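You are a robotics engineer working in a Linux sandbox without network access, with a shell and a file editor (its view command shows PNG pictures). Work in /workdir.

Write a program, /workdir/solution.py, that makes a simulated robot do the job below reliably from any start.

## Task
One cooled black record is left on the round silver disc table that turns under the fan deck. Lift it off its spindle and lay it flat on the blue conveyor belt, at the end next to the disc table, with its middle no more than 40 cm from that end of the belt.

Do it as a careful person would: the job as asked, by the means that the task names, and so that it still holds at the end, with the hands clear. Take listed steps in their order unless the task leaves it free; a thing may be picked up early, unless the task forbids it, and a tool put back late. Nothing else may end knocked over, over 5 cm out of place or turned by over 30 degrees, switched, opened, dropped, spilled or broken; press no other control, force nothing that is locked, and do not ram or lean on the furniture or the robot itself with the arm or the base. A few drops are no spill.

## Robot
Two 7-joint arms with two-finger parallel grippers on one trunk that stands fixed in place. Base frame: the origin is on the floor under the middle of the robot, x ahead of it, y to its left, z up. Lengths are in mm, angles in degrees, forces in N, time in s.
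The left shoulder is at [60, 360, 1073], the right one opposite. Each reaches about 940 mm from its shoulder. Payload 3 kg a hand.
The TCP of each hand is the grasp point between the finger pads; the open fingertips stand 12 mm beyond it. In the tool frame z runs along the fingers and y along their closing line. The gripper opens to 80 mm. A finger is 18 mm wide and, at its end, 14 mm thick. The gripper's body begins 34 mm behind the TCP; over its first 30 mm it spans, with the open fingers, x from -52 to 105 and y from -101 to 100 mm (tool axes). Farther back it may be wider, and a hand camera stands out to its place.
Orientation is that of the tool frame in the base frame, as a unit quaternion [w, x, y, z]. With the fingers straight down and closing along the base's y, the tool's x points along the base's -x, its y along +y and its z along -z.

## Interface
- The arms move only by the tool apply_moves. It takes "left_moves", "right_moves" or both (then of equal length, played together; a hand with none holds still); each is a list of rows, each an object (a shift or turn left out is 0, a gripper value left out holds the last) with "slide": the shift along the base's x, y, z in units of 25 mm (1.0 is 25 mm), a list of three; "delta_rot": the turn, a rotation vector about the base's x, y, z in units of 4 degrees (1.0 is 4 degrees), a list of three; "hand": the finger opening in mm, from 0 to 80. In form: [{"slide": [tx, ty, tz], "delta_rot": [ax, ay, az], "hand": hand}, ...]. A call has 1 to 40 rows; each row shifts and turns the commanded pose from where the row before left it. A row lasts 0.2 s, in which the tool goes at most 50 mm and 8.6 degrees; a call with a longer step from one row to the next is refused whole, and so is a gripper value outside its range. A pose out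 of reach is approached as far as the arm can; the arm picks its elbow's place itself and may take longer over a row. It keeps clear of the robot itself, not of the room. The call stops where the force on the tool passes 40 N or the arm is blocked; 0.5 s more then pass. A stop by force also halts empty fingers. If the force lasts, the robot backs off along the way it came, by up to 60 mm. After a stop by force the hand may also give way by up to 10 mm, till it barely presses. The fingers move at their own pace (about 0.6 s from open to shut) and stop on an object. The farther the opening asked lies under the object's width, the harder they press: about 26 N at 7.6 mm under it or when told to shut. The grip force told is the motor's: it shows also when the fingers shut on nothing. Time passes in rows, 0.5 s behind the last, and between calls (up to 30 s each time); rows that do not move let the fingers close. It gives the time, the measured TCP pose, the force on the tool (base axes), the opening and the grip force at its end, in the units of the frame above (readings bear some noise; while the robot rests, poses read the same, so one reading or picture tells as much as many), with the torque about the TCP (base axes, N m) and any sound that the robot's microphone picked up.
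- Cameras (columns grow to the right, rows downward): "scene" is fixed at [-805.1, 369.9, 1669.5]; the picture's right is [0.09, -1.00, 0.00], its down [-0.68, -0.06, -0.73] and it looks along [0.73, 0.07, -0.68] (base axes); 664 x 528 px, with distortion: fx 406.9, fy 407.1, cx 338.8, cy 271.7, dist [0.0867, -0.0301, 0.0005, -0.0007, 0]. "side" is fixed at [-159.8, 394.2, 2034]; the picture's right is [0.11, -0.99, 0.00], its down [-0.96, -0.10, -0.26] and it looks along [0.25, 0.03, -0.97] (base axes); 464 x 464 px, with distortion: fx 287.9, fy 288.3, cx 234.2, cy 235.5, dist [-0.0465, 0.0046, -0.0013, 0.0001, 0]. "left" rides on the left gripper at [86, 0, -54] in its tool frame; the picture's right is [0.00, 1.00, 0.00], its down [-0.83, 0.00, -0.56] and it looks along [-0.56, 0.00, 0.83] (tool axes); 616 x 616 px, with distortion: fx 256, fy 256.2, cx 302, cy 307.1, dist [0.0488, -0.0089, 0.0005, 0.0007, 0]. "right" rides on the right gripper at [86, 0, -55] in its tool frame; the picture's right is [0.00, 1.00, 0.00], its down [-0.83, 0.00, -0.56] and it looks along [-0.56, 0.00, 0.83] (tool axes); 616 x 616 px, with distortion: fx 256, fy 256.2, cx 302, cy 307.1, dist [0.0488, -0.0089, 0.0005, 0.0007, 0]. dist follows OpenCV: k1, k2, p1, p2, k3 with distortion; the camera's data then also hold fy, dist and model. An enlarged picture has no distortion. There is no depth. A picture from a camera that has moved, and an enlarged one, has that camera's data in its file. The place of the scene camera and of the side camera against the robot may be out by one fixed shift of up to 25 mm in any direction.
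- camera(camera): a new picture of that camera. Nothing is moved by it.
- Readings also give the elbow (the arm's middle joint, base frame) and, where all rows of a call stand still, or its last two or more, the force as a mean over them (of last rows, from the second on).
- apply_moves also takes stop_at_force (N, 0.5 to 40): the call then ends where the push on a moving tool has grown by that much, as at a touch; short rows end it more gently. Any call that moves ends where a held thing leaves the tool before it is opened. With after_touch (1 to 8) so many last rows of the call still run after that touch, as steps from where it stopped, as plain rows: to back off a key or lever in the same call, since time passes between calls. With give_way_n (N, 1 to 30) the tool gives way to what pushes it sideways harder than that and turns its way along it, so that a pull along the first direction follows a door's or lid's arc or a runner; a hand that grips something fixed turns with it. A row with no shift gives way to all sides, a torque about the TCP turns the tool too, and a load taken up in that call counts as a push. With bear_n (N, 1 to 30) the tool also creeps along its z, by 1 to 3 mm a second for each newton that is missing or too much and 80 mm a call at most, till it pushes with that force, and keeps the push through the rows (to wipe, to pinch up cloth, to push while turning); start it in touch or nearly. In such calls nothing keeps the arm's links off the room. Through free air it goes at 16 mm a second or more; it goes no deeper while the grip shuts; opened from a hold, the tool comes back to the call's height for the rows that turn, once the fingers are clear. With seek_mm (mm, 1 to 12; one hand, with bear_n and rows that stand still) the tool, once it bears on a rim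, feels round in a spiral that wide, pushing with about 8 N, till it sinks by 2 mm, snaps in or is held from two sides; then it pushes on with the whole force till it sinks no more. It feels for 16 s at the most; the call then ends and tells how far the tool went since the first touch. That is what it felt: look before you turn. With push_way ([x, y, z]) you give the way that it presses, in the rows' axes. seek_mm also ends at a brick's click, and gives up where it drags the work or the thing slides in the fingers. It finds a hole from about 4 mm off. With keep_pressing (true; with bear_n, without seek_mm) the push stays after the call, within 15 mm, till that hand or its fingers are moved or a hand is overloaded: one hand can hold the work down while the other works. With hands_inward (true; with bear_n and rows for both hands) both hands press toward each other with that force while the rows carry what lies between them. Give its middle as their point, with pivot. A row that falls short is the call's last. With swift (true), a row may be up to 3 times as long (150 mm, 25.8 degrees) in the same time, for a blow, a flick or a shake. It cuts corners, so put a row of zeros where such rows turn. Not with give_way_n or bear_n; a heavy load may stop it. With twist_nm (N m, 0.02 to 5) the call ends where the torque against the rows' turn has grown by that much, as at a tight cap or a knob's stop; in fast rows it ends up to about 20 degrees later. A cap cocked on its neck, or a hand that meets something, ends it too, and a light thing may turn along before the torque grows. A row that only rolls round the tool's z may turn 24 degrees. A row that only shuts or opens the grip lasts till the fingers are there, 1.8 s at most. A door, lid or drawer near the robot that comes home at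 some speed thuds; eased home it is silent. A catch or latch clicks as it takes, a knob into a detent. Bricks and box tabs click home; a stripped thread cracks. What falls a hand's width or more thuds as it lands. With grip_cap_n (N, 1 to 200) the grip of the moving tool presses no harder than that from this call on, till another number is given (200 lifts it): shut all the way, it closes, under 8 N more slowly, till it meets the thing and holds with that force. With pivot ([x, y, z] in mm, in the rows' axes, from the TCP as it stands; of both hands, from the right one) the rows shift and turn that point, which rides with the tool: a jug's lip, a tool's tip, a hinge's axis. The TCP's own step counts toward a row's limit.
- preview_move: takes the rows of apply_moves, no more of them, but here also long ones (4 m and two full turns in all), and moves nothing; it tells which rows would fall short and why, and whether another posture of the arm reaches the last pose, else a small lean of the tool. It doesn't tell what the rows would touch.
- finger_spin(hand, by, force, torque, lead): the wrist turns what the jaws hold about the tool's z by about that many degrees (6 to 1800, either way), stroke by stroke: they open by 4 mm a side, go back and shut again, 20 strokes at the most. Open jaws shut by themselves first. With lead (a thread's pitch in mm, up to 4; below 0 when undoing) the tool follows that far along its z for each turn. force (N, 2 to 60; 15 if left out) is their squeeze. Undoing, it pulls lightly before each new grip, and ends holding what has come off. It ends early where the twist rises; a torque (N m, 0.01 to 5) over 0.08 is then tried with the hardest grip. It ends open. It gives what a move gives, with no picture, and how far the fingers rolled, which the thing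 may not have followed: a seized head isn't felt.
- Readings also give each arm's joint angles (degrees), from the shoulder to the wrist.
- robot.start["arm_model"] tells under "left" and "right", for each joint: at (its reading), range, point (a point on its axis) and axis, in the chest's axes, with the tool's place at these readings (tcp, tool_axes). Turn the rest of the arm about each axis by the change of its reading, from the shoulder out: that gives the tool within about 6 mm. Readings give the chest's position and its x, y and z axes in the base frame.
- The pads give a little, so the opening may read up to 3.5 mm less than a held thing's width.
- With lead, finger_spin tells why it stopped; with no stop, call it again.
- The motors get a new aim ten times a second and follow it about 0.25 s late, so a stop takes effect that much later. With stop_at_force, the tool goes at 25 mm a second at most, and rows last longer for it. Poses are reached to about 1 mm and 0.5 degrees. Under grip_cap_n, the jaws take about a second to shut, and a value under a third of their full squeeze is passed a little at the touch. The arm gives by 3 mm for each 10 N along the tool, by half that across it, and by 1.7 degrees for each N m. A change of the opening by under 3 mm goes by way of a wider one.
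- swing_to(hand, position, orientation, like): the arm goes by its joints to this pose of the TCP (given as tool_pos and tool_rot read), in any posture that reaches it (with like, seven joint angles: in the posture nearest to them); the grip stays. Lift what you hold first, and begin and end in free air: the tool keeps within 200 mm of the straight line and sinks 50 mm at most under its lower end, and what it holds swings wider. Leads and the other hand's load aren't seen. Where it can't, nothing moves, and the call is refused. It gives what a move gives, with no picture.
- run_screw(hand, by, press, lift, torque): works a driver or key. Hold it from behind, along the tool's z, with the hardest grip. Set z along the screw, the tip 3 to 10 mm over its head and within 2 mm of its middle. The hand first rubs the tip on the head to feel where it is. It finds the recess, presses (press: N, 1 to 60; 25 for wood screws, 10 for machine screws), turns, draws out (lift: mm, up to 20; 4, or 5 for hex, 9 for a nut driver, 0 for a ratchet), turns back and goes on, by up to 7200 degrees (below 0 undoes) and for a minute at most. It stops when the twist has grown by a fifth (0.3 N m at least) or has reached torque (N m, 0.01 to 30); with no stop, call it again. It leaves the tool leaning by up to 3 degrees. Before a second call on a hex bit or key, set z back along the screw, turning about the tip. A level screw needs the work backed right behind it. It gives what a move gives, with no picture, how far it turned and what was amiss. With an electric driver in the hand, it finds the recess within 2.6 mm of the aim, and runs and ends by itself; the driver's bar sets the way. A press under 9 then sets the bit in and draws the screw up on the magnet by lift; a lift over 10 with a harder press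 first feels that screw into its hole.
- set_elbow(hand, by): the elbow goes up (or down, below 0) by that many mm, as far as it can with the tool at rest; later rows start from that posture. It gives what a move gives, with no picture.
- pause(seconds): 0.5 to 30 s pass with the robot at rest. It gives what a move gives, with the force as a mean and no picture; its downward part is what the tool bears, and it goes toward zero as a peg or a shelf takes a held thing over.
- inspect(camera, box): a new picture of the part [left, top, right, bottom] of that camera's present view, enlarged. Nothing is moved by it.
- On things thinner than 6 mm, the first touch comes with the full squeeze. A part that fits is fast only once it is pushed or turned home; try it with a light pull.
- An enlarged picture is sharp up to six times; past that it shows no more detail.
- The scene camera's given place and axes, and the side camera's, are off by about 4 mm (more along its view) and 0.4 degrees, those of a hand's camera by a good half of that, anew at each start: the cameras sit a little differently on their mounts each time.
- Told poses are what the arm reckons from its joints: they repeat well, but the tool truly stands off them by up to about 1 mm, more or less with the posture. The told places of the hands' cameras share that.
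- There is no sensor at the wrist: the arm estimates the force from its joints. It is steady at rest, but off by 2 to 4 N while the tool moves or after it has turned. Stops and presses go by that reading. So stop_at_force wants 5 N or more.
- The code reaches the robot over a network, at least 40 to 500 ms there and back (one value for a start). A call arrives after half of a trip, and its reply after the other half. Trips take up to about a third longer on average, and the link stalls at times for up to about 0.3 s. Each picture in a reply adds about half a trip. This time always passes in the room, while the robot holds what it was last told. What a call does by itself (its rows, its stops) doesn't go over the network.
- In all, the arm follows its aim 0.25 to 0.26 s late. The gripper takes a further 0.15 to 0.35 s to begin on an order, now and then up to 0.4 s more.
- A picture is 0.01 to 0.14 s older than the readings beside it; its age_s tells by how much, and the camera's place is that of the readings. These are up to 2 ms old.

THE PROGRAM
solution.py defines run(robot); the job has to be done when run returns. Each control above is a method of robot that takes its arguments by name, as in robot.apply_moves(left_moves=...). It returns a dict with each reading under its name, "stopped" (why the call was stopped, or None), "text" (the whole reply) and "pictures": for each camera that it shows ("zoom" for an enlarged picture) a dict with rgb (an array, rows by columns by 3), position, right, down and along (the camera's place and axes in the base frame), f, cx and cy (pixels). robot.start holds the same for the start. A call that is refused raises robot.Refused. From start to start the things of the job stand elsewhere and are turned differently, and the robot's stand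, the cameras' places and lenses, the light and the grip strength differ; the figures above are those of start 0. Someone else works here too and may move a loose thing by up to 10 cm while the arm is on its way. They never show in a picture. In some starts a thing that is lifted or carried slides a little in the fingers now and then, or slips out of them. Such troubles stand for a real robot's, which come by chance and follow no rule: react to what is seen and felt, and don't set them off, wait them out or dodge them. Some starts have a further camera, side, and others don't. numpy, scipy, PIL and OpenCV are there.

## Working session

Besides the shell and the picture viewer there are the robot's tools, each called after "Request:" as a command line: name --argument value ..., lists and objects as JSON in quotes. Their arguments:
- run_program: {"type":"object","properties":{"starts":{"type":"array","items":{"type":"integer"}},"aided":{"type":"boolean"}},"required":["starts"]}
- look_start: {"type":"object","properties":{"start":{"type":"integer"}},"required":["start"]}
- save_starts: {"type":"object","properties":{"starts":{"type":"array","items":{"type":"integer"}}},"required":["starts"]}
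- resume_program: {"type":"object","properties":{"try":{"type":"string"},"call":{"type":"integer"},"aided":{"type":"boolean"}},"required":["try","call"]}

Start 0 reads:
time: 0.0
left_tool_pos: [409.5, 520.5, 827.0]
left_tool_rot: [0.0, 0.0, 1.0, 0.0]
left_wrist_force: [0.0, 0.0, 0.0]
left_moment: [0.0, 0.0, 0.0]
left_gripper_width: 80.0
left_grip_force: 0.0
left_joint angles: [-21.7, 5.2, -2.8, 158.7, 0.9, 16.1, -25.4]
left_elbow: [162.1, 405.1, 1380.0]
right_tool_pos: [483.9, 42.7, 877.0]
right_tool_rot: [0.001, 0.001, 1.0, 0.0]
right_wrist_force: [0.0, 0.0, 0.0]
right_moment: [0.0, 0.0, 0.0]
right_gripper_width: 80.0
right_grip_force: 0.1
right_joint angles: [69.1, 24.4, -25.9, 119.6, 16.4, 39.3, 32.5]
right_elbow: [164.0, -187.9, 1329.9]
chest position: [-0.0, 0.2, 1073.1]
chest axes: [[1.0, -0.0002, 0.0], [0.0002, 1.0, 0.0], [0.0, 0.0, 1.0]]
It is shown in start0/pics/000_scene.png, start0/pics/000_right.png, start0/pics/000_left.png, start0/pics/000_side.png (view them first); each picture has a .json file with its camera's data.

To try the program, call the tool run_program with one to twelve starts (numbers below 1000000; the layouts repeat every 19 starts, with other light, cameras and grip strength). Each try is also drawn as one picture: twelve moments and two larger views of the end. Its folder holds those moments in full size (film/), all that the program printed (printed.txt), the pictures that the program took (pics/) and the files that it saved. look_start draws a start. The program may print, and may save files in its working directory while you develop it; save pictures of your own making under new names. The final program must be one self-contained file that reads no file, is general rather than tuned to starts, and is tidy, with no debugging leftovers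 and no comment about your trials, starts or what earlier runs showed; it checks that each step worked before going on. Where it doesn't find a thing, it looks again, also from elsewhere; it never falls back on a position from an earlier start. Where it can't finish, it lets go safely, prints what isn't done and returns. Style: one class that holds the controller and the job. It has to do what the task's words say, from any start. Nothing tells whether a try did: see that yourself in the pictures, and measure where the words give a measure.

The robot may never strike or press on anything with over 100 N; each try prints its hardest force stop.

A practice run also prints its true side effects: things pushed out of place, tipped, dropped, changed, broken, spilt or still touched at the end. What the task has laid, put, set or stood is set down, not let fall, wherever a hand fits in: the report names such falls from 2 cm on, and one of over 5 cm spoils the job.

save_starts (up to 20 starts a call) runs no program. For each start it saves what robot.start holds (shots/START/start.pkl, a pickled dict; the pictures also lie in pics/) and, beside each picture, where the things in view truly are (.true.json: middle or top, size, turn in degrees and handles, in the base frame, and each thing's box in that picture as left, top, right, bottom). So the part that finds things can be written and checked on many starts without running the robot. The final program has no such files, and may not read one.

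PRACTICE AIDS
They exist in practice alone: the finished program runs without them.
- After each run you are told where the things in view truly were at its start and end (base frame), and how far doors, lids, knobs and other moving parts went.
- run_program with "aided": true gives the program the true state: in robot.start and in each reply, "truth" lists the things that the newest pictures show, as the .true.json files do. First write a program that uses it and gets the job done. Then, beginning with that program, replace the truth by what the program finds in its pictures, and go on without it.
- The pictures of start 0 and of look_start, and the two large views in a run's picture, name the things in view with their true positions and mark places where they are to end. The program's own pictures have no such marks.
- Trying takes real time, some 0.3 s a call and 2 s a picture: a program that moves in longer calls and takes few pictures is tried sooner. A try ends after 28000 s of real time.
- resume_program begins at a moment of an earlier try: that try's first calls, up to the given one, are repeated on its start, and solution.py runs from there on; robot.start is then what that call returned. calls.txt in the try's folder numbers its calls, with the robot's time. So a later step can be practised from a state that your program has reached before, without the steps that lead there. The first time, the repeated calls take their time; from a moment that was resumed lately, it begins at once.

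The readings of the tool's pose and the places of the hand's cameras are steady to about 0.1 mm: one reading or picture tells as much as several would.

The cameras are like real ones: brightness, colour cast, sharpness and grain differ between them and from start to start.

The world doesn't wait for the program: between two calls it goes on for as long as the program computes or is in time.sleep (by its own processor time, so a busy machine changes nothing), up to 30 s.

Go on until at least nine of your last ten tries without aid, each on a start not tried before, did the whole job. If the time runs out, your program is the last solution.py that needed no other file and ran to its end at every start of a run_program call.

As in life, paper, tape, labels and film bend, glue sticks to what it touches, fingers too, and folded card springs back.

```bash
cd /workdir; ls -laR . | head -50; for f in start0/pics/*.json; do echo $f; cat $f; echo; done; nproc; python3 -V
```

```text
.:
total 16
drwxr-xr-x  4 agent agent 4096 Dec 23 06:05 .
drwxr-xr-x 22 root  root  4096 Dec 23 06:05 ..
drwxr-xr-x  2 agent agent 4096 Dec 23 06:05 pics
drwxr-xr-x  3 agent agent 4096 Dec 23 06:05 start0

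./pics:
total 8
drwxr-xr-x 2 agent agent 4096 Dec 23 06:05 .
drwxr-xr-x 4 agent agent 4096 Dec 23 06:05 ..

./start0:
total 12
drwxr-xr-x 3 agent agent 4096 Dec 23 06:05 .
drwxr-xr-x 4 agent agent 4096 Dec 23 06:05 ..
drwxr-xr-x 2 agent agent 4096 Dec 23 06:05 pics

./start0/pics:
total 1812
drwxr-xr-x 2 agent agent   4096 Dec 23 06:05 .
drwxr-xr-x 3 agent agent   4096 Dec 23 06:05 ..
-rw-r--r-- 1 agent agent    272 Jan  1  1970 000_left.json
-rw-r--r-- 1 agent agent 549340 Jan  1  1970 000_left.png
-rw-r--r-- 1 agent agent    270 Jan  1  1970 000_right.json
-rw-r--r-- 1 agent agent 479700 Jan  1  1970 000_right.png
-rw-r--r-- 1 agent agent    275 Jan  1  1970 000_scene.json
-rw-r--r-- 1 agent agent 487736 Jan  1  1970 000_scene.png
-rw-r--r-- 1 agent agent    276 Jan  1  1970 000_side.json
-rw-r--r-- 1 agent agent 301856 Jan  1  1970 000_side.png
start0/pics/000_left.json
{"position": [323.6, 521.0, 881.6], "right": [0.0018, 1.0, -0.0003], "down": [0.8268, -0.0013, 0.5626], "along": [0.5626, -0.0012, -0.8268], "f": 256.0, "cx": 302.0, "cy": 307.1, "fy": 256.2, "dist": [0.0488, -0.0089, 0.0005, 0.0007, 0], "model": "radial", "age_s": 0.053}
start0/pics/000_right.json
{"position": [398.0, 42.8, 931.2], "right": [0.0029, 1.0, 0.0007], "down": [0.8252, -0.0028, 0.5649], "along": [0.5649, -0.0011, -0.8252], "f": 256.0, "cx": 302.0, "cy": 307.1, "fy": 256.2, "dist": [0.0488, -0.0089, 0.0005, 0.0007, 0], "model": "radial", "age_s": 0.046}
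start0/pics/000_scene.json
{"position": [-805.1, 369.9, 1669.5], "right": [0.092, -0.9958, 0.0], "down": [-0.6786, -0.0627, -0.7318], "along": [0.7287, 0.0673, -0.6815], "f": 406.9, "cx": 338.8, "cy": 271.7, "fy": 407.1, "dist": [0.0867, -0.0301, 0.0005, -0.0007, 0], "model": "radial", "age_s": 0.046}
start0/pics/000_side.json
{"position": [-159.8, 394.2, 2034.0], "right": [0.1058, -0.9944, 0.0], "down": [-0.9612, -0.1023, -0.2562], "along": [0.2547, 0.0271, -0.9666], "f": 287.9, "cx": 234.2, "cy": 235.5, "fy": 288.3, "dist": [-0.0465, 0.0046, -0.0013, 0.0001, 0], "model": "radial", "age_s": 0.042}
2
Python 3.13.15
```

View /workdir/start0/pics/000_scene.png

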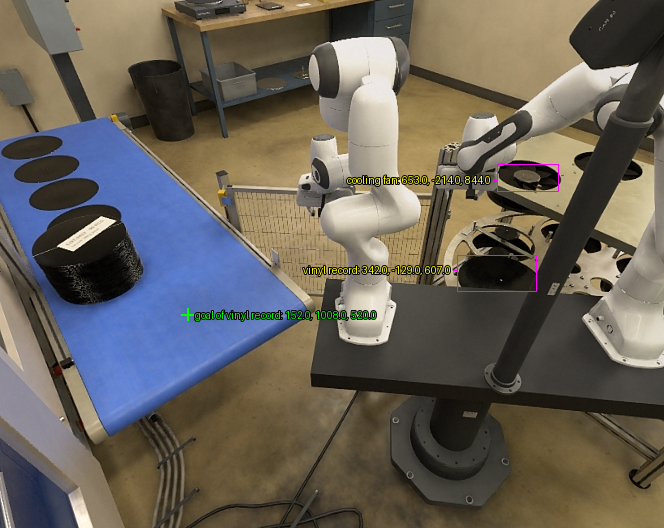

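View /workdir/start0/pics/000_side.png

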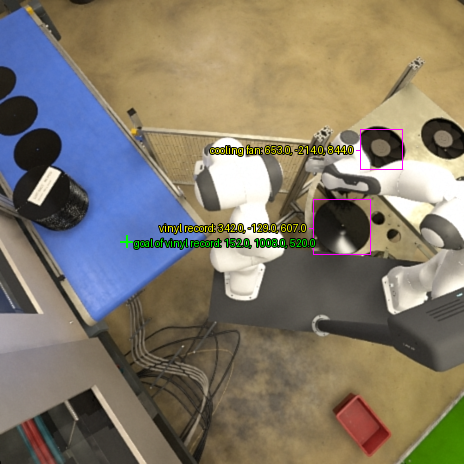

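View /workdir/start0/pics/000_left.png

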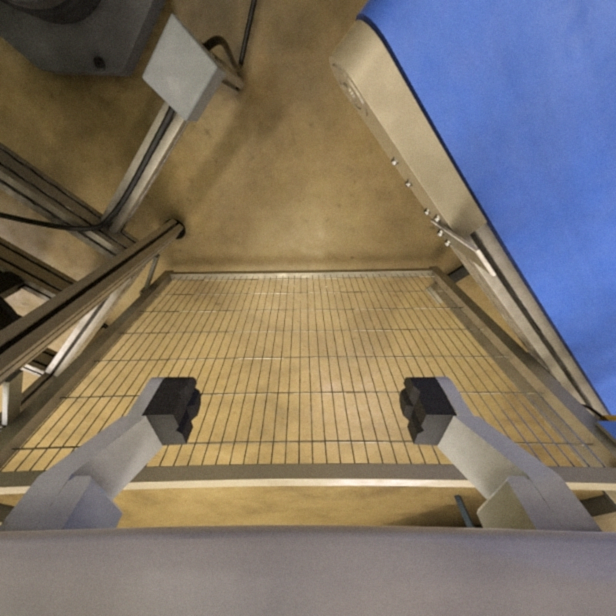

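View /workdir/start0/pics/000_right.png

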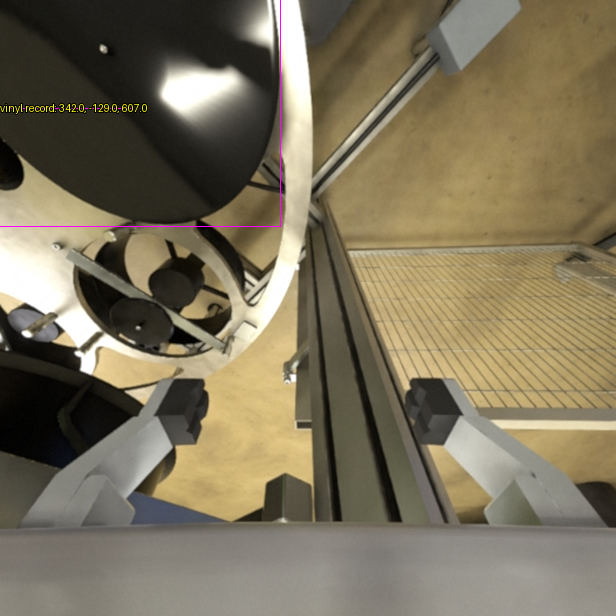

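Request:
save_starts --starts '[0,1,2,3,4,5,6,7,8,9,10,11,12,13,14,15,16,17,18]'

```text
shots/0: start.pkl, pics/000_scene.true.json, pics/000_right.true.json, pics/000_left.true.json, pics/000_side.true.json
shots/1: start.pkl, pics/000_scene.true.json, pics/000_right.true.json, pics/000_left.true.json, pics/000_side.true.json
shots/2: start.pkl, pics/000_scene.true.json, pics/000_right.true.json, pics/000_left.true.json, pics/000_side.true.json
shots/3: start.pkl, pics/000_scene.true.json, pics/000_right.true.json, pics/000_left.true.json, pics/000_side.true.json
shots/4: start.pkl, pics/000_scene.true.json, pics/000_right.true.json, pics/000_left.true.json, pics/000_side.true.json
shots/5: start.pkl, pics/000_scene.true.json, pics/000_right.true.json, pics/000_left.true.json, pics/000_side.true.json
shots/6: start.pkl, pics/000_scene.true.json, pics/000_right.true.json, pics/000_left.true.json, pics/000_side.true.json
shots/7: start.pkl, pics/000_scene.true.json, pics/000_right.true.json, pics/000_left.true.json, pics/000_side.true.json
shots/8: start.pkl, pics/000_scene.true.json, pics/000_right.true.json, pics/000_left.true.json, pics/000_side.true.json
shots/9: start.pkl, pics/000_scene.true.json, pics/000_right.true.json, pics/000_left.true.json, pics/000_side.true.json
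shots/10: start.pkl, pics/000_scene.true.json, pics/000_right.true.json, pics/000_left.true.json, pics/000_side.true.json
shots/11: start.pkl, pics/000_scene.true.json, pics/000_right.true.json, pics/000_left.true.json, pics/000_side.true.json
shots/12: start.pkl, pics/000_scene.true.json, pics/000_right.true.json, pics/000_left.true.json, pics/000_side.true.json
shots/13: start.pkl, pics/000_scene.true.json, pics/000_right.true.json, pics/000_left.true.json, pics/000_side.true.json
shots/14: start.pkl, pics/000_scene.true.json, pics/000_right.true.json, pics/000_left.true.json, pics/000_side.true.json
shots/15: start.pkl, pics/000_scene.true.json, pics/000_right.true.json, pics/000_left.true.json, pics/000_side.true.json
shots/16: start.pkl, pics/000_scene.true.json, pics/000_right.true.json, pics/000_left.true.json, pics/000_side.true.json
shots/17: start.pkl, pics/000_scene.true.json, pics/000_right.true.json, pics/000_left.true.json, pics/000_side.true.json
shots/18: start.pkl, pics/000_scene.true.json, pics/000_right.true.json, pics/000_left.true.json, pics/000_side.true.json
```

```bash
cd /workdir; ls -R shots/0; for f in shots/0/pics/*.true.json; do echo $f; cat $f; echo; done; python3 -c "
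import pickle
d=pickle.load(open('shots/0/start.pkl','rb'))
for k,v in d.items():
    if k=='pictures':
        for c,p in v.items(): print(c,{a:(b if a!='rgb' else b.shape) for a,b in p.items()})
    else: print(k,':',v)
"
```

```text
shots/0:
pics
start.pkl

shots/0/pics:
000_left.json
000_left.png
000_left.true.json
000_right.json
000_right.png
000_right.true.json
000_scene.json
000_scene.png
000_scene.true.json
000_side.json
000_side.png
000_side.true.json
shots/0/pics/000_left.true.json
{"time_s": 0.0, "things": [{"name": "vinyl record", "centre": [342.0, -129.0, 607.0], "size": [302.0, 302.0, 2.0], "yaw": 45.0, "tilt": 0, "foot_top_z": [606.0, 608.0]}, {"name": "conveyor infeed", "top": [152.0, 1008.0, 520.0], "size": [380.0, 720.0], "yaw": 45.0}, {"name": "cooling fan", "centre": [653.0, -214.0, 844.0], "moves": "turns", "axis": [0.0, 0.0, 1.0], "pivot": [653.0, -214.0, 844.0], "now": 0.0, "shut_open": [0.0, 360.0]}]}
shots/0/pics/000_right.true.json
{"time_s": 0.0, "things": [{"name": "vinyl record", "centre": [342.0, -129.0, 607.0], "size": [302.0, 302.0, 2.0], "yaw": 45.0, "tilt": 0, "foot_top_z": [606.0, 608.0], "box": [-16, -11, 280, 226]}, {"name": "conveyor infeed", "top": [152.0, 1008.0, 520.0], "size": [380.0, 720.0], "yaw": 45.0}, {"name": "cooling fan", "centre": [653.0, -214.0, 844.0], "moves": "turns", "axis": [0.0, 0.0, 1.0], "pivot": [653.0, -214.0, 844.0], "now": 0.0, "shut_open": [0.0, 360.0]}]}
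shots/0/pics/000_scene.true.json
{"time_s": 0.0, "things": [{"name": "vinyl record", "centre": [342.0, -129.0, 607.0], "size": [302.0, 302.0, 2.0], "yaw": 45.0, "tilt": 0, "foot_top_z": [606.0, 608.0], "box": [457, 255, 536, 291]}, {"name": "conveyor infeed", "top": [152.0, 1008.0, 520.0], "size": [380.0, 720.0], "yaw": 45.0}, {"name": "cooling fan", "centre": [653.0, -214.0, 844.0], "moves": "turns", "axis": [0.0, 0.0, 1.0], "pivot": [653.0, -214.0, 844.0], "now": 0.0, "shut_open": [0.0, 360.0], "box": [497, 164, 558, 191]}]}
shots/0/pics/000_side.true.json
{"time_s": 0.0, "things": [{"name": "vinyl record", "centre": [342.0, -129.0, 607.0], "size": [302.0, 302.0, 2.0], "yaw": 45.0, "tilt": 0, "foot_top_z": [606.0, 608.0], "box": [313, 199, 370, 254]}, {"name": "conveyor infeed", "top": [152.0, 1008.0, 520.0], "size": [380.0, 720.0], "yaw": 45.0}, {"name": "cooling fan", "centre": [653.0, -214.0, 844.0], "moves": "turns", "axis": [0.0, 0.0, 1.0], "pivot": [653.0, -214.0, 844.0], "now": 0.0, "shut_open": [0.0, 360.0], "box": [360, 129, 402, 169]}]}
stopped : None
text : time: 0.0
left_tool_pos: [409.5, 520.5, 827.0]
left_tool_rot: [0.0, 0.0, 1.0, 0.0]
left_wrist_force: [0.0, 0.0, 0.0]
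left_moment: [0.0, 0.0, 0.0]
left_gripper_width: 80.0
left_grip_force: 0.0
left_joint angles: [-21.7, 5.2, -2.8, 158.7, 0.9, 16.1, -25.4]
left_elbow: [162.1, 405.1, 1380.0]
right_tool_pos: [483.9, 42.7, 877.0]
right_tool_rot: [0.001, 0.001, 1.0, 0.0]
right_wrist_force: [0.0, 0.0, 0.0]
right_moment: [0.0, 0.0, 0.0]
right_gripper_width: 80.0
right_grip_force: 0.1
right_joint angles: [69.1, 24.4, -25.9, 119.6, 16.4, 39.3, 32.5]
right_elbow: [164.0, -187.9, 1329.9]
chest position: [-0.0, 0.2, 1073.1]
chest axes: [[1.0, -0.0002, 0.0], [0.0002, 1.0, 0.0], [0.0, 0.0, 1.0]]
time : 0.0
left_tool_pos : [409.5, 520.5, 827.0]
left_tool_rot : [0.0, 0.0, 1.0, 0.0]
left_wrist_force : [0.0, 0.0, 0.0]
left_moment : [0.0, 0.0, 0.0]
left_gripper_width : 80.0
left_grip_force : 0.0
left_joint angles : [-21.7, 5.2, -2.8, 158.7, 0.9, 16.1, -25.4]
left_elbow : [162.1, 405.1, 1380.0]
right_tool_pos : [483.9, 42.7, 877.0]
right_tool_rot : [0.001, 0.001, 1.0, 0.0]
right_wrist_force : [0.0, 0.0, 0.0]
right_moment : [0.0, 0.0, 0.0]
right_gripper_width : 80.0
right_grip_force : 0.1
right_joint angles : [69.1, 24.4, -25.9, 119.6, 16.4, 39.3, 32.5]
right_elbow : [164.0, -187.9, 1329.9]
chest position : [-0.0, 0.2, 1073.1]
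chest axes : [[1.0, -0.0002, 0.0], [0.0002, 1.0, 0.0], [0.0, 0.0, 1.0]]
scene {'position': array([-805.1,  369.9, 1669.5]), 'right': array([ 0.092 , -0.9958,  0.    ]), 'down': array([-0.6786, -0.0627, -0.7318]), 'along': array([ 0.7287,  0.0673, -0.6815]), 'f': 406.9, 'cx': 338.8, 'cy': 271.7, 'fy': 407.1, 'dist': array([ 0.0867, -0.0301,  0.0005, -0.0007,  0.    ]), 'model': 'radial', 'age_s': 0.046, 'rgb': (528, 664, 3)}
right {'position': array([398. ,  42.8, 931.2]), 'right': array([2.9e-03, 1.0e+00, 7.0e-04]), 'down': array([ 0.8252, -0.0028,  0.5649]), 'along': array([ 0.5649, -0.0011, -0.8252]), 'f': 256.0, 'cx': 302.0, 'cy': 307.1, 'fy': 256.2, 'dist': array([ 0.0488, -0.0089,  0.0005,  0.0007,  0.    ]), 'model': 'radial', 'age_s': 0.046, 'rgb': (616, 616, 3)}
left {'position': array([323.6, 521. , 881.6]), 'right': array([ 1.8e-03,  1.0e+00, -3.0e-04]), 'down': array([ 0.8268, -0.0013,  0.5626]), 'along': array([ 0.5626, -0.0012, -0.8268]), 'f': 256.0, 'cx': 302.0, 'cy': 307.1, 'fy': 256.2, 'dist': array([ 0.0488, -0.0089,  0.0005,  0.0007,  0.    ]), 'model': 'radial', 'age_s': 0.053, 'rgb': (616, 616, 3)}
side {'position': array([-159.8,  394.2, 2034. ]), 'right': array([ 0.1058, -0.9944,  0.    ]), 'down': array([-0.9612, -0.1023, -0.2562]), 'along': array([ 0.2547,  0.0271, -0.9666]), 'f': 287.9, 'cx': 234.2, 'cy': 235.5, 'fy': 288.3, 'dist': array([-0.0465,  0.0046, -0.0013,  0.0001,  0.    ]), 'model': 'radial', 'age_s': 0.042, 'rgb': (464, 464, 3)}
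arm_model : {'left': {'at': [-21.73, 5.22, -2.76, 158.71, 0.92, 16.08, -25.37], 'range': [[-164.0, 164.0], [-99.0, 99.0], [-164.0, 164.0], [6.0, 174.0], [-164.0, 164.0], [-33.0, 179.0], [-209.0, 119.0]], 'point': [[60.0, 360.0, 0.0], [60.0, 360.0, 0.0], [86.7, 370.6, 314.7], [161.4, 404.7, 307.2], [329.7, 483.0, -38.9], [329.7, 483.0, -38.9], [409.2, 520.7, -145.9]], 'axis': [[0.0, 0.0, -1.0], [-0.3703, 0.9289, 0.0], [-0.0845, -0.0337, -0.9959], [-0.4145, 0.9101, 0.0044], [-0.2503, -0.1186, 0.9609], [-0.4284, 0.9036, 0.0], [0.0001, 0.0001, 1.0]], 'slides': [False, False, False, False, False, False, False], 'tcp': [409.2, 520.7, -245.9], 'tool_axes': [[-1.0, 0.0, 0.0001], [0.0, 1.0, -0.0001], [-0.0001, -0.0001, -1.0]]}, 'right': {'at': [69.11, 24.37, -25.87, 119.55, 16.41, 39.32, 32.53], 'range': [[-164.0, 164.0], [-99.0, 99.0], [-164.0, 164.0], [6.0, 174.0], [-164.0, 164.0], [-33.0, 179.0], [-209.0, 119.0]], 'point': [[60.0, -360.0, 0.0], [60.0, -360.0, 0.0], [106.5, -238.2, 287.8], [164.2, -187.8, 257.2], [409.2, -4.5, 10.9], [409.2, -4.5, 10.9], [483.7, 42.8, -95.9]], 'axis': [[0.0, 0.0, 1.0], [-0.9343, 0.3566, 0.0], [0.1471, 0.3855, 0.9109], [-0.6989, 0.6922, -0.18], [0.5363, 0.3407, -0.7722], [-0.5368, 0.8437, -0.0006], [0.0022, 0.0007, -1.0]], 'slides': [False, False, False, False, False, False, False], 'tcp': [483.9, 42.9, -195.9], 'tool_axes': [[-1.0, 0.0011, -0.0022], [0.0011, 1.0, 0.0007], [0.0022, 0.0007, -1.0]]}}
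```

```bash
cd /workdir; python3 -c "
import pickle,json
import numpy as np
from PIL import Image
for s in range(19):
    d=pickle.load(open(f'shots/{s}/start.pkl','rb'))
    t=json.load(open(f'shots/{s}/pics/000_scene.true.json'))['things']
    print(s,[(x['name'][:5],x.get('centre',x.get('top')),x.get('size'),x.get('yaw')) for x in t])
    print('    ',d['left_tool_pos'],d['right_tool_pos'],d['chest position'],[ (k,v['rgb'].shape[:2],v['f']) for k,v in d['pictures'].items()], d['pictures']['scene']['position'])
ims=[Image.fromarray(pickle.load(open(f'shots/{s}/start.pkl','rb'))['pictures']['scene']['rgb']).resize((664,528)) for s in range(19)]
for k in range(0,19,6):
    M=Image.new('RGB',(664*3,528*2))
    for i,im in enumerate(ims[k:k+6]): M.paste(im,(664*(i%3),528*(i//3)))
    M.save(f'm_scene{k}.png')
"
```

```text
0 [('vinyl', [342.0, -129.0, 607.0], [302.0, 302.0, 2.0], 45.0), ('conve', [152.0, 1008.0, 520.0], [380.0, 720.0], 45.0), ('cooli', [653.0, -214.0, 844.0], None, None)]
     [409.5, 520.5, 827.0] [483.9, 42.7, 877.0] [-0.0, 0.2, 1073.1] [('scene', (528, 664), 406.9), ('right', (616, 616), 256.0), ('left', (616, 616), 256.0), ('side', (464, 464), 287.9)] [-805.1  369.9 1669.5]
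1 [('vinyl', [519.0, -165.0, 607.0], [302.0, 302.0, 2.0], 45.0), ('conve', [329.0, 972.0, 520.0], [380.0, 720.0], 45.0), ('cooli', [829.0, -250.0, 844.0], None, None)]
     [446.8, 501.1, 906.2] [642.4, 82.2, 849.2] [0.1, -0.1, 1072.9] [('scene', (528, 664), 410.4), ('right', (616, 616), 256.0), ('left', (616, 616), 256.0), ('side', (464, 464), 315.3)] [ 655.2 1451.6 1582.8]
2 [('vinyl', [378.0, -165.0, 607.0], [302.0, 302.0, 2.0], 45.0), ('conve', [187.0, 972.0, 520.0], [380.0, 720.0], 45.0), ('cooli', [688.0, -250.0, 844.0], None, None)]
     [448.0, 500.2, 905.8] [476.9, 89.9, 800.3] [0.0, 0.0, 1073.1] [('scene', (528, 664), 713.6), ('right', (616, 616), 256.0), ('left', (616, 616), 256.0), ('side', (464, 464), 290.9)] [1363.4 1236.  1680.1]
3 [('vinyl', [519.0, -165.0, 607.0], [302.0, 302.0, 2.0], 45.0), ('conve', [329.0, 972.0, 520.0], [380.0, 720.0], 45.0), ('cooli', [829.0, -250.0, 844.0], None, None)]
     [422.6, 491.0, 832.3] [484.5, 24.1, 824.8] [0.2, -0.1, 1072.8] [('scene', (528, 664), 450.3), ('right', (616, 616), 256.0), ('left', (616, 616), 256.0), ('side', (464, 464), 303.7)] [1090.9  993.4 1705.2]
4 [('vinyl', [378.0, -235.0, 607.0], [302.0, 302.0, 2.0], 45.0), ('conve', [187.0, 902.0, 520.0], [380.0, 720.0], 45.0), ('cooli', [688.0, -320.0, 844.0], None, None)]
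     [448.2, 468.1, 906.3] [481.3, 60.4, 882.3] [-0.0, 0.1, 1072.9] [('scene', (528, 664), 430.4), ('right', (616, 616), 256.0), ('left', (616, 616), 256.0), ('side', (464, 464), 315.6)] [1070.1  656.4 1713.4]
5 [('vinyl', [307.0, -236.0, 607.0], [302.0, 302.0, 2.0], 45.0), ('conve', [117.0, 902.0, 520.0], [380.0, 720.0], 45.0), ('cooli', [617.0, -320.0, 844.0], None, None)]
     [433.4, 541.1, 985.5] [483.3, 47.1, 886.5] [0.4, -0.1, 1073.0] [('scene', (528, 664), 670.8), ('right', (616, 616), 256.0), ('left', (616, 616), 256.0), ('side', (464, 464), 293.1)] [ 905.7 1262.  1999.6]
6 [('vinyl', [378.0, -236.0, 607.0], [302.0, 302.0, 2.0], 45.0), ('conve', [188.0, 902.0, 520.0], [380.0, 720.0], 45.0), ('cooli', [688.0, -320.0, 844.0], None, None)]
     [458.7, 520.5, 906.0] [560.8, 97.7, 853.1] [0.2, 0.1, 1072.9] [('scene', (528, 664), 713.6), ('right', (616, 616), 256.0), ('left', (616, 616), 256.0), ('side', (464, 464), 460.8)] [1476.2  962.1 1678.8]
7 [('vinyl', [307.0, -236.0, 607.0], [302.0, 302.0, 2.0], 45.0), ('conve', [117.0, 902.0, 520.0], [380.0, 720.0], 45.0), ('cooli', [617.0, -320.0, 844.0], None, None)]
     [443.3, 504.7, 813.8] [633.2, 74.5, 849.3] [0.1, 0.1, 1073.0] [('scene', (528, 664), 497.0), ('right', (616, 616), 256.0), ('left', (616, 616), 256.0), ('side', (464, 464), 382.8)] [ 716.3 1104.2 1702. ]
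8 [('vinyl', [378.0, -235.0, 607.0], [302.0, 302.0, 2.0], 45.0), ('conve', [187.0, 902.0, 520.0], [380.0, 720.0], 45.0), ('cooli', [688.0, -320.0, 844.0], None, None)]
     [399.2, 540.6, 830.4] [485.3, 15.0, 856.1] [0.1, -0.1, 1073.0] [('scene', (528, 664), 435.4), ('right', (616, 616), 256.0), ('left', (616, 616), 256.0), ('side', (464, 464), 293.7)] [1067.8  560.2 1736.8]
9 [('vinyl', [307.0, -236.0, 607.0], [302.0, 302.0, 2.0], 45.0), ('conve', [117.0, 902.0, 520.0], [380.0, 720.0], 45.0), ('cooli', [617.0, -320.0, 844.0], None, None)]
     [406.3, 523.3, 852.2] [476.1, 93.6, 897.5] [0.1, 0.1, 1073.0] [('scene', (528, 664), 335.9), ('right', (616, 616), 256.0), ('left', (616, 616), 256.0), ('side', (464, 464), 287.4)] [ 154.5 1353.8 1669.8]
10 [('vinyl', [307.0, -236.0, 607.0], [302.0, 302.0, 2.0], 45.0), ('conve', [117.0, 902.0, 520.0], [380.0, 720.0], 45.0), ('cooli', [617.0, -320.0, 844.0], None, None)]
     [439.1, 526.2, 822.7] [478.7, 77.0, 819.3] [-0.1, 0.0, 1073.0] [('scene', (528, 664), 621.2), ('right', (616, 616), 256.0), ('left', (616, 616), 256.0), ('side', (464, 464), 319.8)] [1166.9  816.9 1463. ]
11 [('vinyl', [307.0, -236.0, 607.0], [302.0, 302.0, 2.0], 45.0), ('conve', [117.0, 902.0, 520.0], [380.0, 720.0], 45.0), ('cooli', [617.0, -320.0, 844.0], None, None)]
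     [384.9, 566.9, 986.2] [612.8, 114.4, 856.2] [-0.0, -0.1, 1073.0] [('scene', (528, 664), 529.2), ('right', (616, 616), 256.0), ('left', (616, 616), 256.0), ('side', (464, 464), 376.7)] [ 681.1 1146.8 1736.9]
12 [('vinyl', [378.0, -235.0, 607.0], [302.0, 302.0, 2.0], 45.0), ('conve', [187.0, 902.0, 520.0], [380.0, 720.0], 45.0), ('cooli', [688.0, -320.0, 844.0], None, None)]
     [463.6, 486.9, 903.6] [587.7, 116.3, 840.8] [-0.1, -0.2, 1073.1] [('scene', (528, 664), 658.4), ('right', (616, 616), 256.0), ('left', (616, 616), 256.0), ('side', (464, 464), 306.5)] [ 845.4 1264.5 1516.8]
13 [('vinyl', [519.0, -165.0, 607.0], [302.0, 302.0, 2.0], 45.0), ('conve', [329.0, 972.0, 520.0], [380.0, 720.0], 45.0), ('cooli', [829.0, -250.0, 844.0], None, None)]
     [450.2, 499.3, 906.0] [585.5, 81.9, 845.5] [0.1, 0.0, 1073.2] [('scene', (528, 664), 448.4), ('right', (616, 616), 256.0), ('left', (616, 616), 256.0), ('side', (464, 464), 363.3)] [1138.  1050.9 1632.2]
14 [('vinyl', [307.0, -165.0, 607.0], [302.0, 302.0, 2.0], 45.0), ('conve', [117.0, 972.0, 520.0], [380.0, 720.0], 45.0), ('cooli', [617.0, -250.0, 844.0], None, None)]
     [428.3, 516.7, 841.9] [483.8, 38.9, 833.2] [0.0, 0.1, 1072.9] [('scene', (528, 664), 713.6), ('right', (616, 616), 256.0), ('left', (616, 616), 256.0), ('side', (464, 464), 308.2)] [1082.5 1366.7 1793.7]
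15 [('vinyl', [378.0, -235.0, 607.0], [302.0, 302.0, 2.0], 45.0), ('conve', [187.0, 902.0, 520.0], [380.0, 720.0], 45.0), ('cooli', [688.0, -320.0, 844.0], None, None)]
     [454.6, 494.1, 906.0] [557.8, 47.2, 855.7] [0.0, 0.1, 1073.0] [('scene', (528, 664), 713.6), ('right', (616, 616), 256.0), ('left', (616, 616), 256.0), ('side', (464, 464), 300.8)] [1792.4  656.9 2057. ]
16 [('vinyl', [519.0, -165.0, 607.0], [302.0, 302.0, 2.0], 45.0), ('conve', [329.0, 972.0, 520.0], [380.0, 720.0], 45.0), ('cooli', [829.0, -250.0, 844.0], None, None)]
     [387.4, 538.3, 850.2] [538.4, 24.6, 904.9] [0.1, 0.1, 1073.0] [('scene', (528, 664), 434.6), ('right', (616, 616), 256.0), ('left', (616, 616), 256.0), ('side', (464, 464), 355.1)] [ 680.7 1541.8 1455. ]
17 [('vinyl', [378.0, -235.0, 607.0], [302.0, 302.0, 2.0], 45.0), ('conve', [187.0, 902.0, 520.0], [380.0, 720.0], 45.0), ('cooli', [688.0, -320.0, 844.0], None, None)]
     [402.2, 535.2, 985.9] [536.5, 51.4, 821.5] [0.1, -0.1, 1073.1] [('scene', (528, 664), 526.7), ('right', (616, 616), 256.0), ('left', (616, 616), 256.0), ('side', (464, 464), 380.1)] [ 745.2 1409.4 1465.4]
18 [('vinyl', [378.0, -165.0, 607.0], [302.0, 302.0, 2.0], 45.0), ('conve', [188.0, 972.0, 520.0], [380.0, 720.0], 45.0), ('cooli', [688.0, -250.0, 844.0], None, None)]
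     [440.3, 513.6, 831.1] [523.4, 14.8, 833.2] [-0.3, 0.1, 1072.9] [('scene', (528, 664), 701.1), ('right', (616, 616), 256.0), ('left', (616, 616), 256.0), ('side', (464, 464), 333.0)] [1059.8 1141.5 1501.1]
```

View /workdir/m_scene0.png

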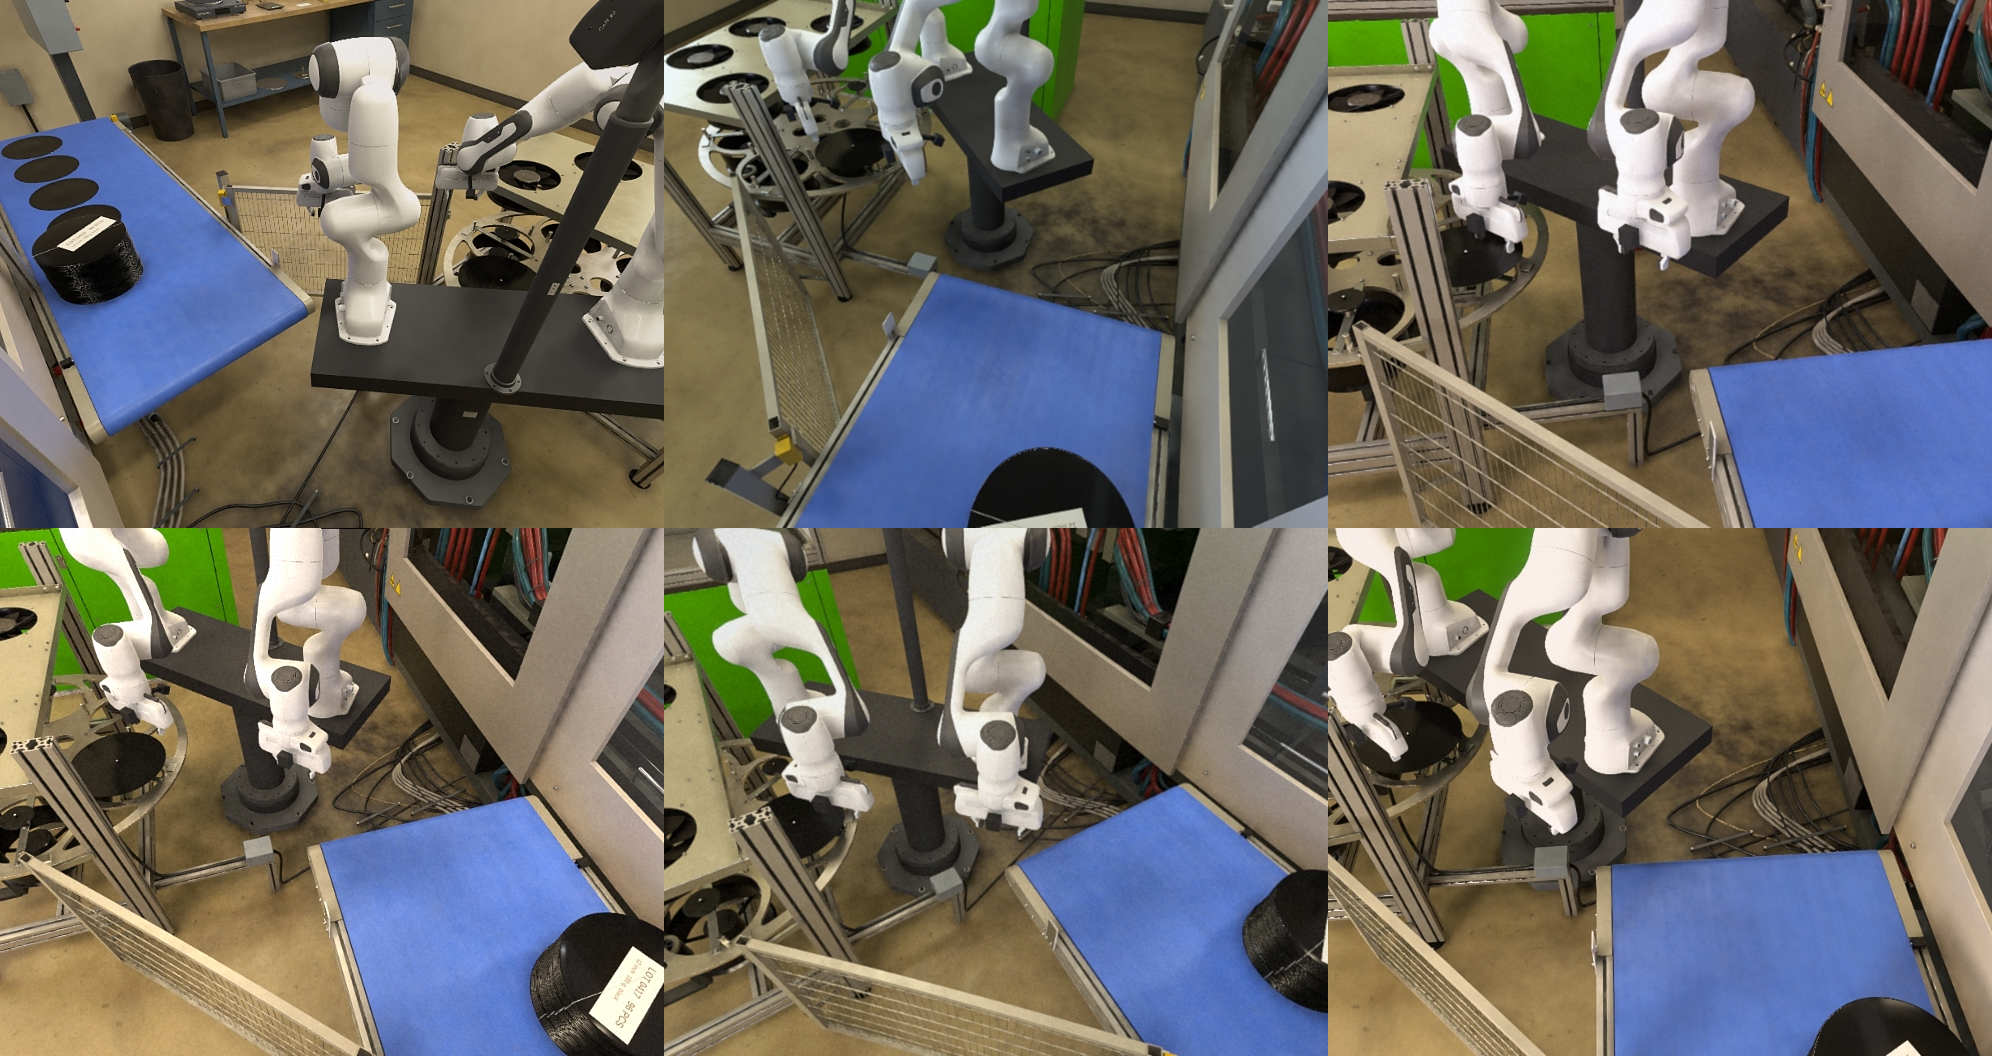

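```bash
cd /workdir; python3 -c "
import pickle,json
import numpy as np
from PIL import Image
for cam,(w,h) in dict(side=(464,464),right=(464,464),left=(464,464)).items():
  ims=[Image.fromarray(pickle.load(open(f'shots/{s}/start.pkl','rb'))['pictures'][cam]['rgb']).resize((w,h)) for s in range(19)]
  for k in range(0,19,12):
    M=Image.new('RGB',(w*4,h*3))
    for i,im in enumerate(ims[k:k+12]): M.paste(im,(w*(i%4),h*(i//4)))
    M.save(f'm_{cam}{k}.png')
for s in range(19):
    d=pickle.load(open(f'shots/{s}/start.pkl','rb'))
    print(s,d['pictures']['side']['position'],d['pictures']['side']['along'],d['left_tool_rot'],d['right_tool_rot'],d['left_joint angles'],d['right_joint angles'])
"
```

```text
0 [-159.8  394.2 2034. ] [ 0.2547  0.0271 -0.9666] [0.0, 0.0, 1.0, 0.0] [0.001, 0.001, 1.0, 0.0] [-21.7, 5.2, -2.8, 158.7, 0.9, 16.1, -25.4] [69.1, 24.4, -25.9, 119.6, 16.4, 39.3, 32.5]
1 [ -61.6  590.8 2010.9] [ 0.2924 -0.0981 -0.9513] [0.0, 0.0, 1.0, 0.0] [0.0, 0.0, 1.0, 0.0] [-21.5, -5.6, 1.5, 153.8, 0.3, 31.9, -20.3] [35.6, 47.6, 2.1, 80.1, -1.9, 52.3, 38.2]
2 [-103.9  388.9 2042. ] [ 0.2418  0.0135 -0.9702] [0.0, 0.0, 1.0, 0.0] [0.0, 0.002, 1.0, 0.0] [-20.3, -5.5, 0.4, 153.6, 0.1, 31.9, -19.9] [47.5, 34.8, -0.3, 112.4, 0.4, 32.9, 47.1]
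3 [ 714.1  512.7 2018.4] [-0.276  -0.0491 -0.9599] [0.0, 0.0, 1.0, 0.0] [0.0, 0.0, 1.0, 0.0] [-18.1, 4.3, -1.6, 158.6, 0.4, 17.1, -20.1] [37.5, 26.8, 4.5, 122.2, -3.9, 31.1, 44.8]
4 [-223.6  521.8 2004.8] [ 0.3095 -0.1007 -0.9456] [0.001, 0.001, 1.0, 0.0] [0.0, 0.0, 1.0, 0.0] [-17.1, -7.0, 1.6, 155.4, 0.4, 31.6, -16.0] [69.4, 25.1, -25.0, 117.1, 15.9, 40.9, 34.3]
5 [  94.1  704.6 2080.5] [ 0.0357 -0.1845 -0.9822] [-0.001, 0.001, 1.0, 0.0] [0.0, 0.001, 1.0, 0.0] [-26.9, -15.8, 1.0, 149.7, 0.4, 46.1, -26.2] [69.6, 23.7, -26.3, 118.9, 15.9, 40.7, 33.3]
6 [-279.   811.1 2304.7] [ 0.2515 -0.2153 -0.9436] [0.0, 0.0, 1.0, 0.0] [0.0, 0.0, 1.0, 0.0] [-22.9, -3.0, 0.9, 150.5, 0.1, 32.4, -22.0] [41.1, 38.0, 1.5, 96.7, -1.3, 45.3, 43.2]
7 [ 326.1  703.1 2021.1] [-0.1686 -0.2085 -0.9634] [0.0, 0.0, 1.0, 0.0] [0.0, 0.0, 1.0, 0.0] [-16.7, 10.6, -3.5, 153.8, 2.4, 15.6, -22.4] [37.2, 45.2, 0.0, 84.3, 0.0, 50.5, 37.2]
8 [-160.9  360.4 2030.1] [ 0.3123 -0.0052 -0.95  ] [0.0, 0.0, 1.0, 0.0] [0.0, 0.0, 1.0, 0.0] [-27.3, 4.5, -0.7, 158.8, 0.2, 16.7, -28.2] [36.9, 22.1, 4.4, 123.8, -2.9, 34.2, 43.4]
9 [ 122.2  584.2 2060.7] [ 0.025  -0.1271 -0.9916] [0.0, 0.001, 1.0, 0.0] [0.0, 0.0, 1.0, 0.0] [-25.4, -0.1, 0.1, 159.4, 0.0, 20.7, -25.4] [62.4, 25.0, -15.7, 112.5, 9.5, 43.7, 41.2]
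10 [ -26.1  546.2 2058.2] [ 0.0752 -0.1143 -0.9906] [0.0, 0.0, 1.0, 0.0] [0.0, 0.0, 1.0, 0.0] [-20.6, 9.4, -2.8, 153.3, 1.5, 17.4, -24.8] [41.2, 31.6, 5.0, 114.7, -4.7, 33.9, 49.4]
11 [-100.6  562.4 2089.2] [ 0.1293 -0.1208 -0.9842] [0.0, 0.001, 1.0, 0.001] [0.001, 0.0, 1.0, 0.0] [-33.5, -21.4, 1.0, 154.9, 0.5, 46.5, -32.9] [41.1, 46.3, -0.6, 81.2, 0.5, 52.4, 40.4]
12 [-113.6  440.2 2040.8] [ 0.2672 -0.0632 -0.9616] [0.0, -0.001, 1.0, 0.0] [0.0, 0.0, 1.0, 0.0] [-17.7, -3.6, 0.3, 151.8, 0.0, 31.7, -17.4] [39.9, 44.6, 2.6, 87.0, -2.4, 48.5, 43.5]
13 [ 579.1  161.1 2019.1] [-0.1966  0.1218 -0.9729] [-0.001, 0.0, 1.0, 0.0] [0.0, 0.001, 1.0, 0.0] [-20.3, -5.2, 0.7, 153.3, 0.0, 32.1, -19.7] [38.4, 40.0, 2.0, 94.3, -1.8, 45.6, 41.2]
14 [ -53.5  454.7 2063.2] [ 0.1441 -0.0394 -0.9888] [0.0, -0.003, 1.0, -0.001] [0.001, -0.001, 1.0, 0.0] [-20.2, 4.1, -2.7, 156.2, 0.8, 19.7, -23.4] [38.5, 26.9, 4.7, 120.3, -3.9, 32.9, 45.9]
15 [ 140.5  602.9 2057.4] [ 0.0674 -0.1319 -0.989 ] [-0.001, -0.001, 1.0, 0.0] [0.001, 0.0, 1.0, 0.001] [-22.8, -4.9, 4.2, 152.8, 0.7, 32.1, -19.2] [37.3, 32.4, 2.1, 106.2, -1.7, 41.4, 40.3]
16 [  66.6  593.6 2042.6] [ 0.1499 -0.0914 -0.9845] [0.0, 0.001, 1.0, 0.0] [0.0, 0.0, 1.0, 0.0] [-27.9, -1.1, -0.7, 161.2, 0.0, 19.8, -28.6] [34.3, 23.2, 4.7, 112.9, -2.7, 44.0, 40.6]
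17 [-143.7  622.7 2056.6] [ 0.218  -0.1522 -0.964 ] [0.0, -0.001, 1.0, 0.0] [0.0, 0.0, 1.0, 0.0] [-29.8, -21.6, 2.8, 155.0, 1.4, 46.6, -28.1] [53.1, 35.1, -12.7, 108.9, 12.1, 37.2, 33.0]
18 [-111.2  585.3 2035.8] [ 0.2178 -0.1039 -0.9704] [0.0, 0.0, 1.0, 0.0] [0.0, 0.0, 1.0, -0.001] [-19.6, 7.3, -2.2, 154.2, 0.9, 18.5, -22.6] [39.4, 28.6, -0.4, 117.1, 0.2, 34.3, 38.8]
```

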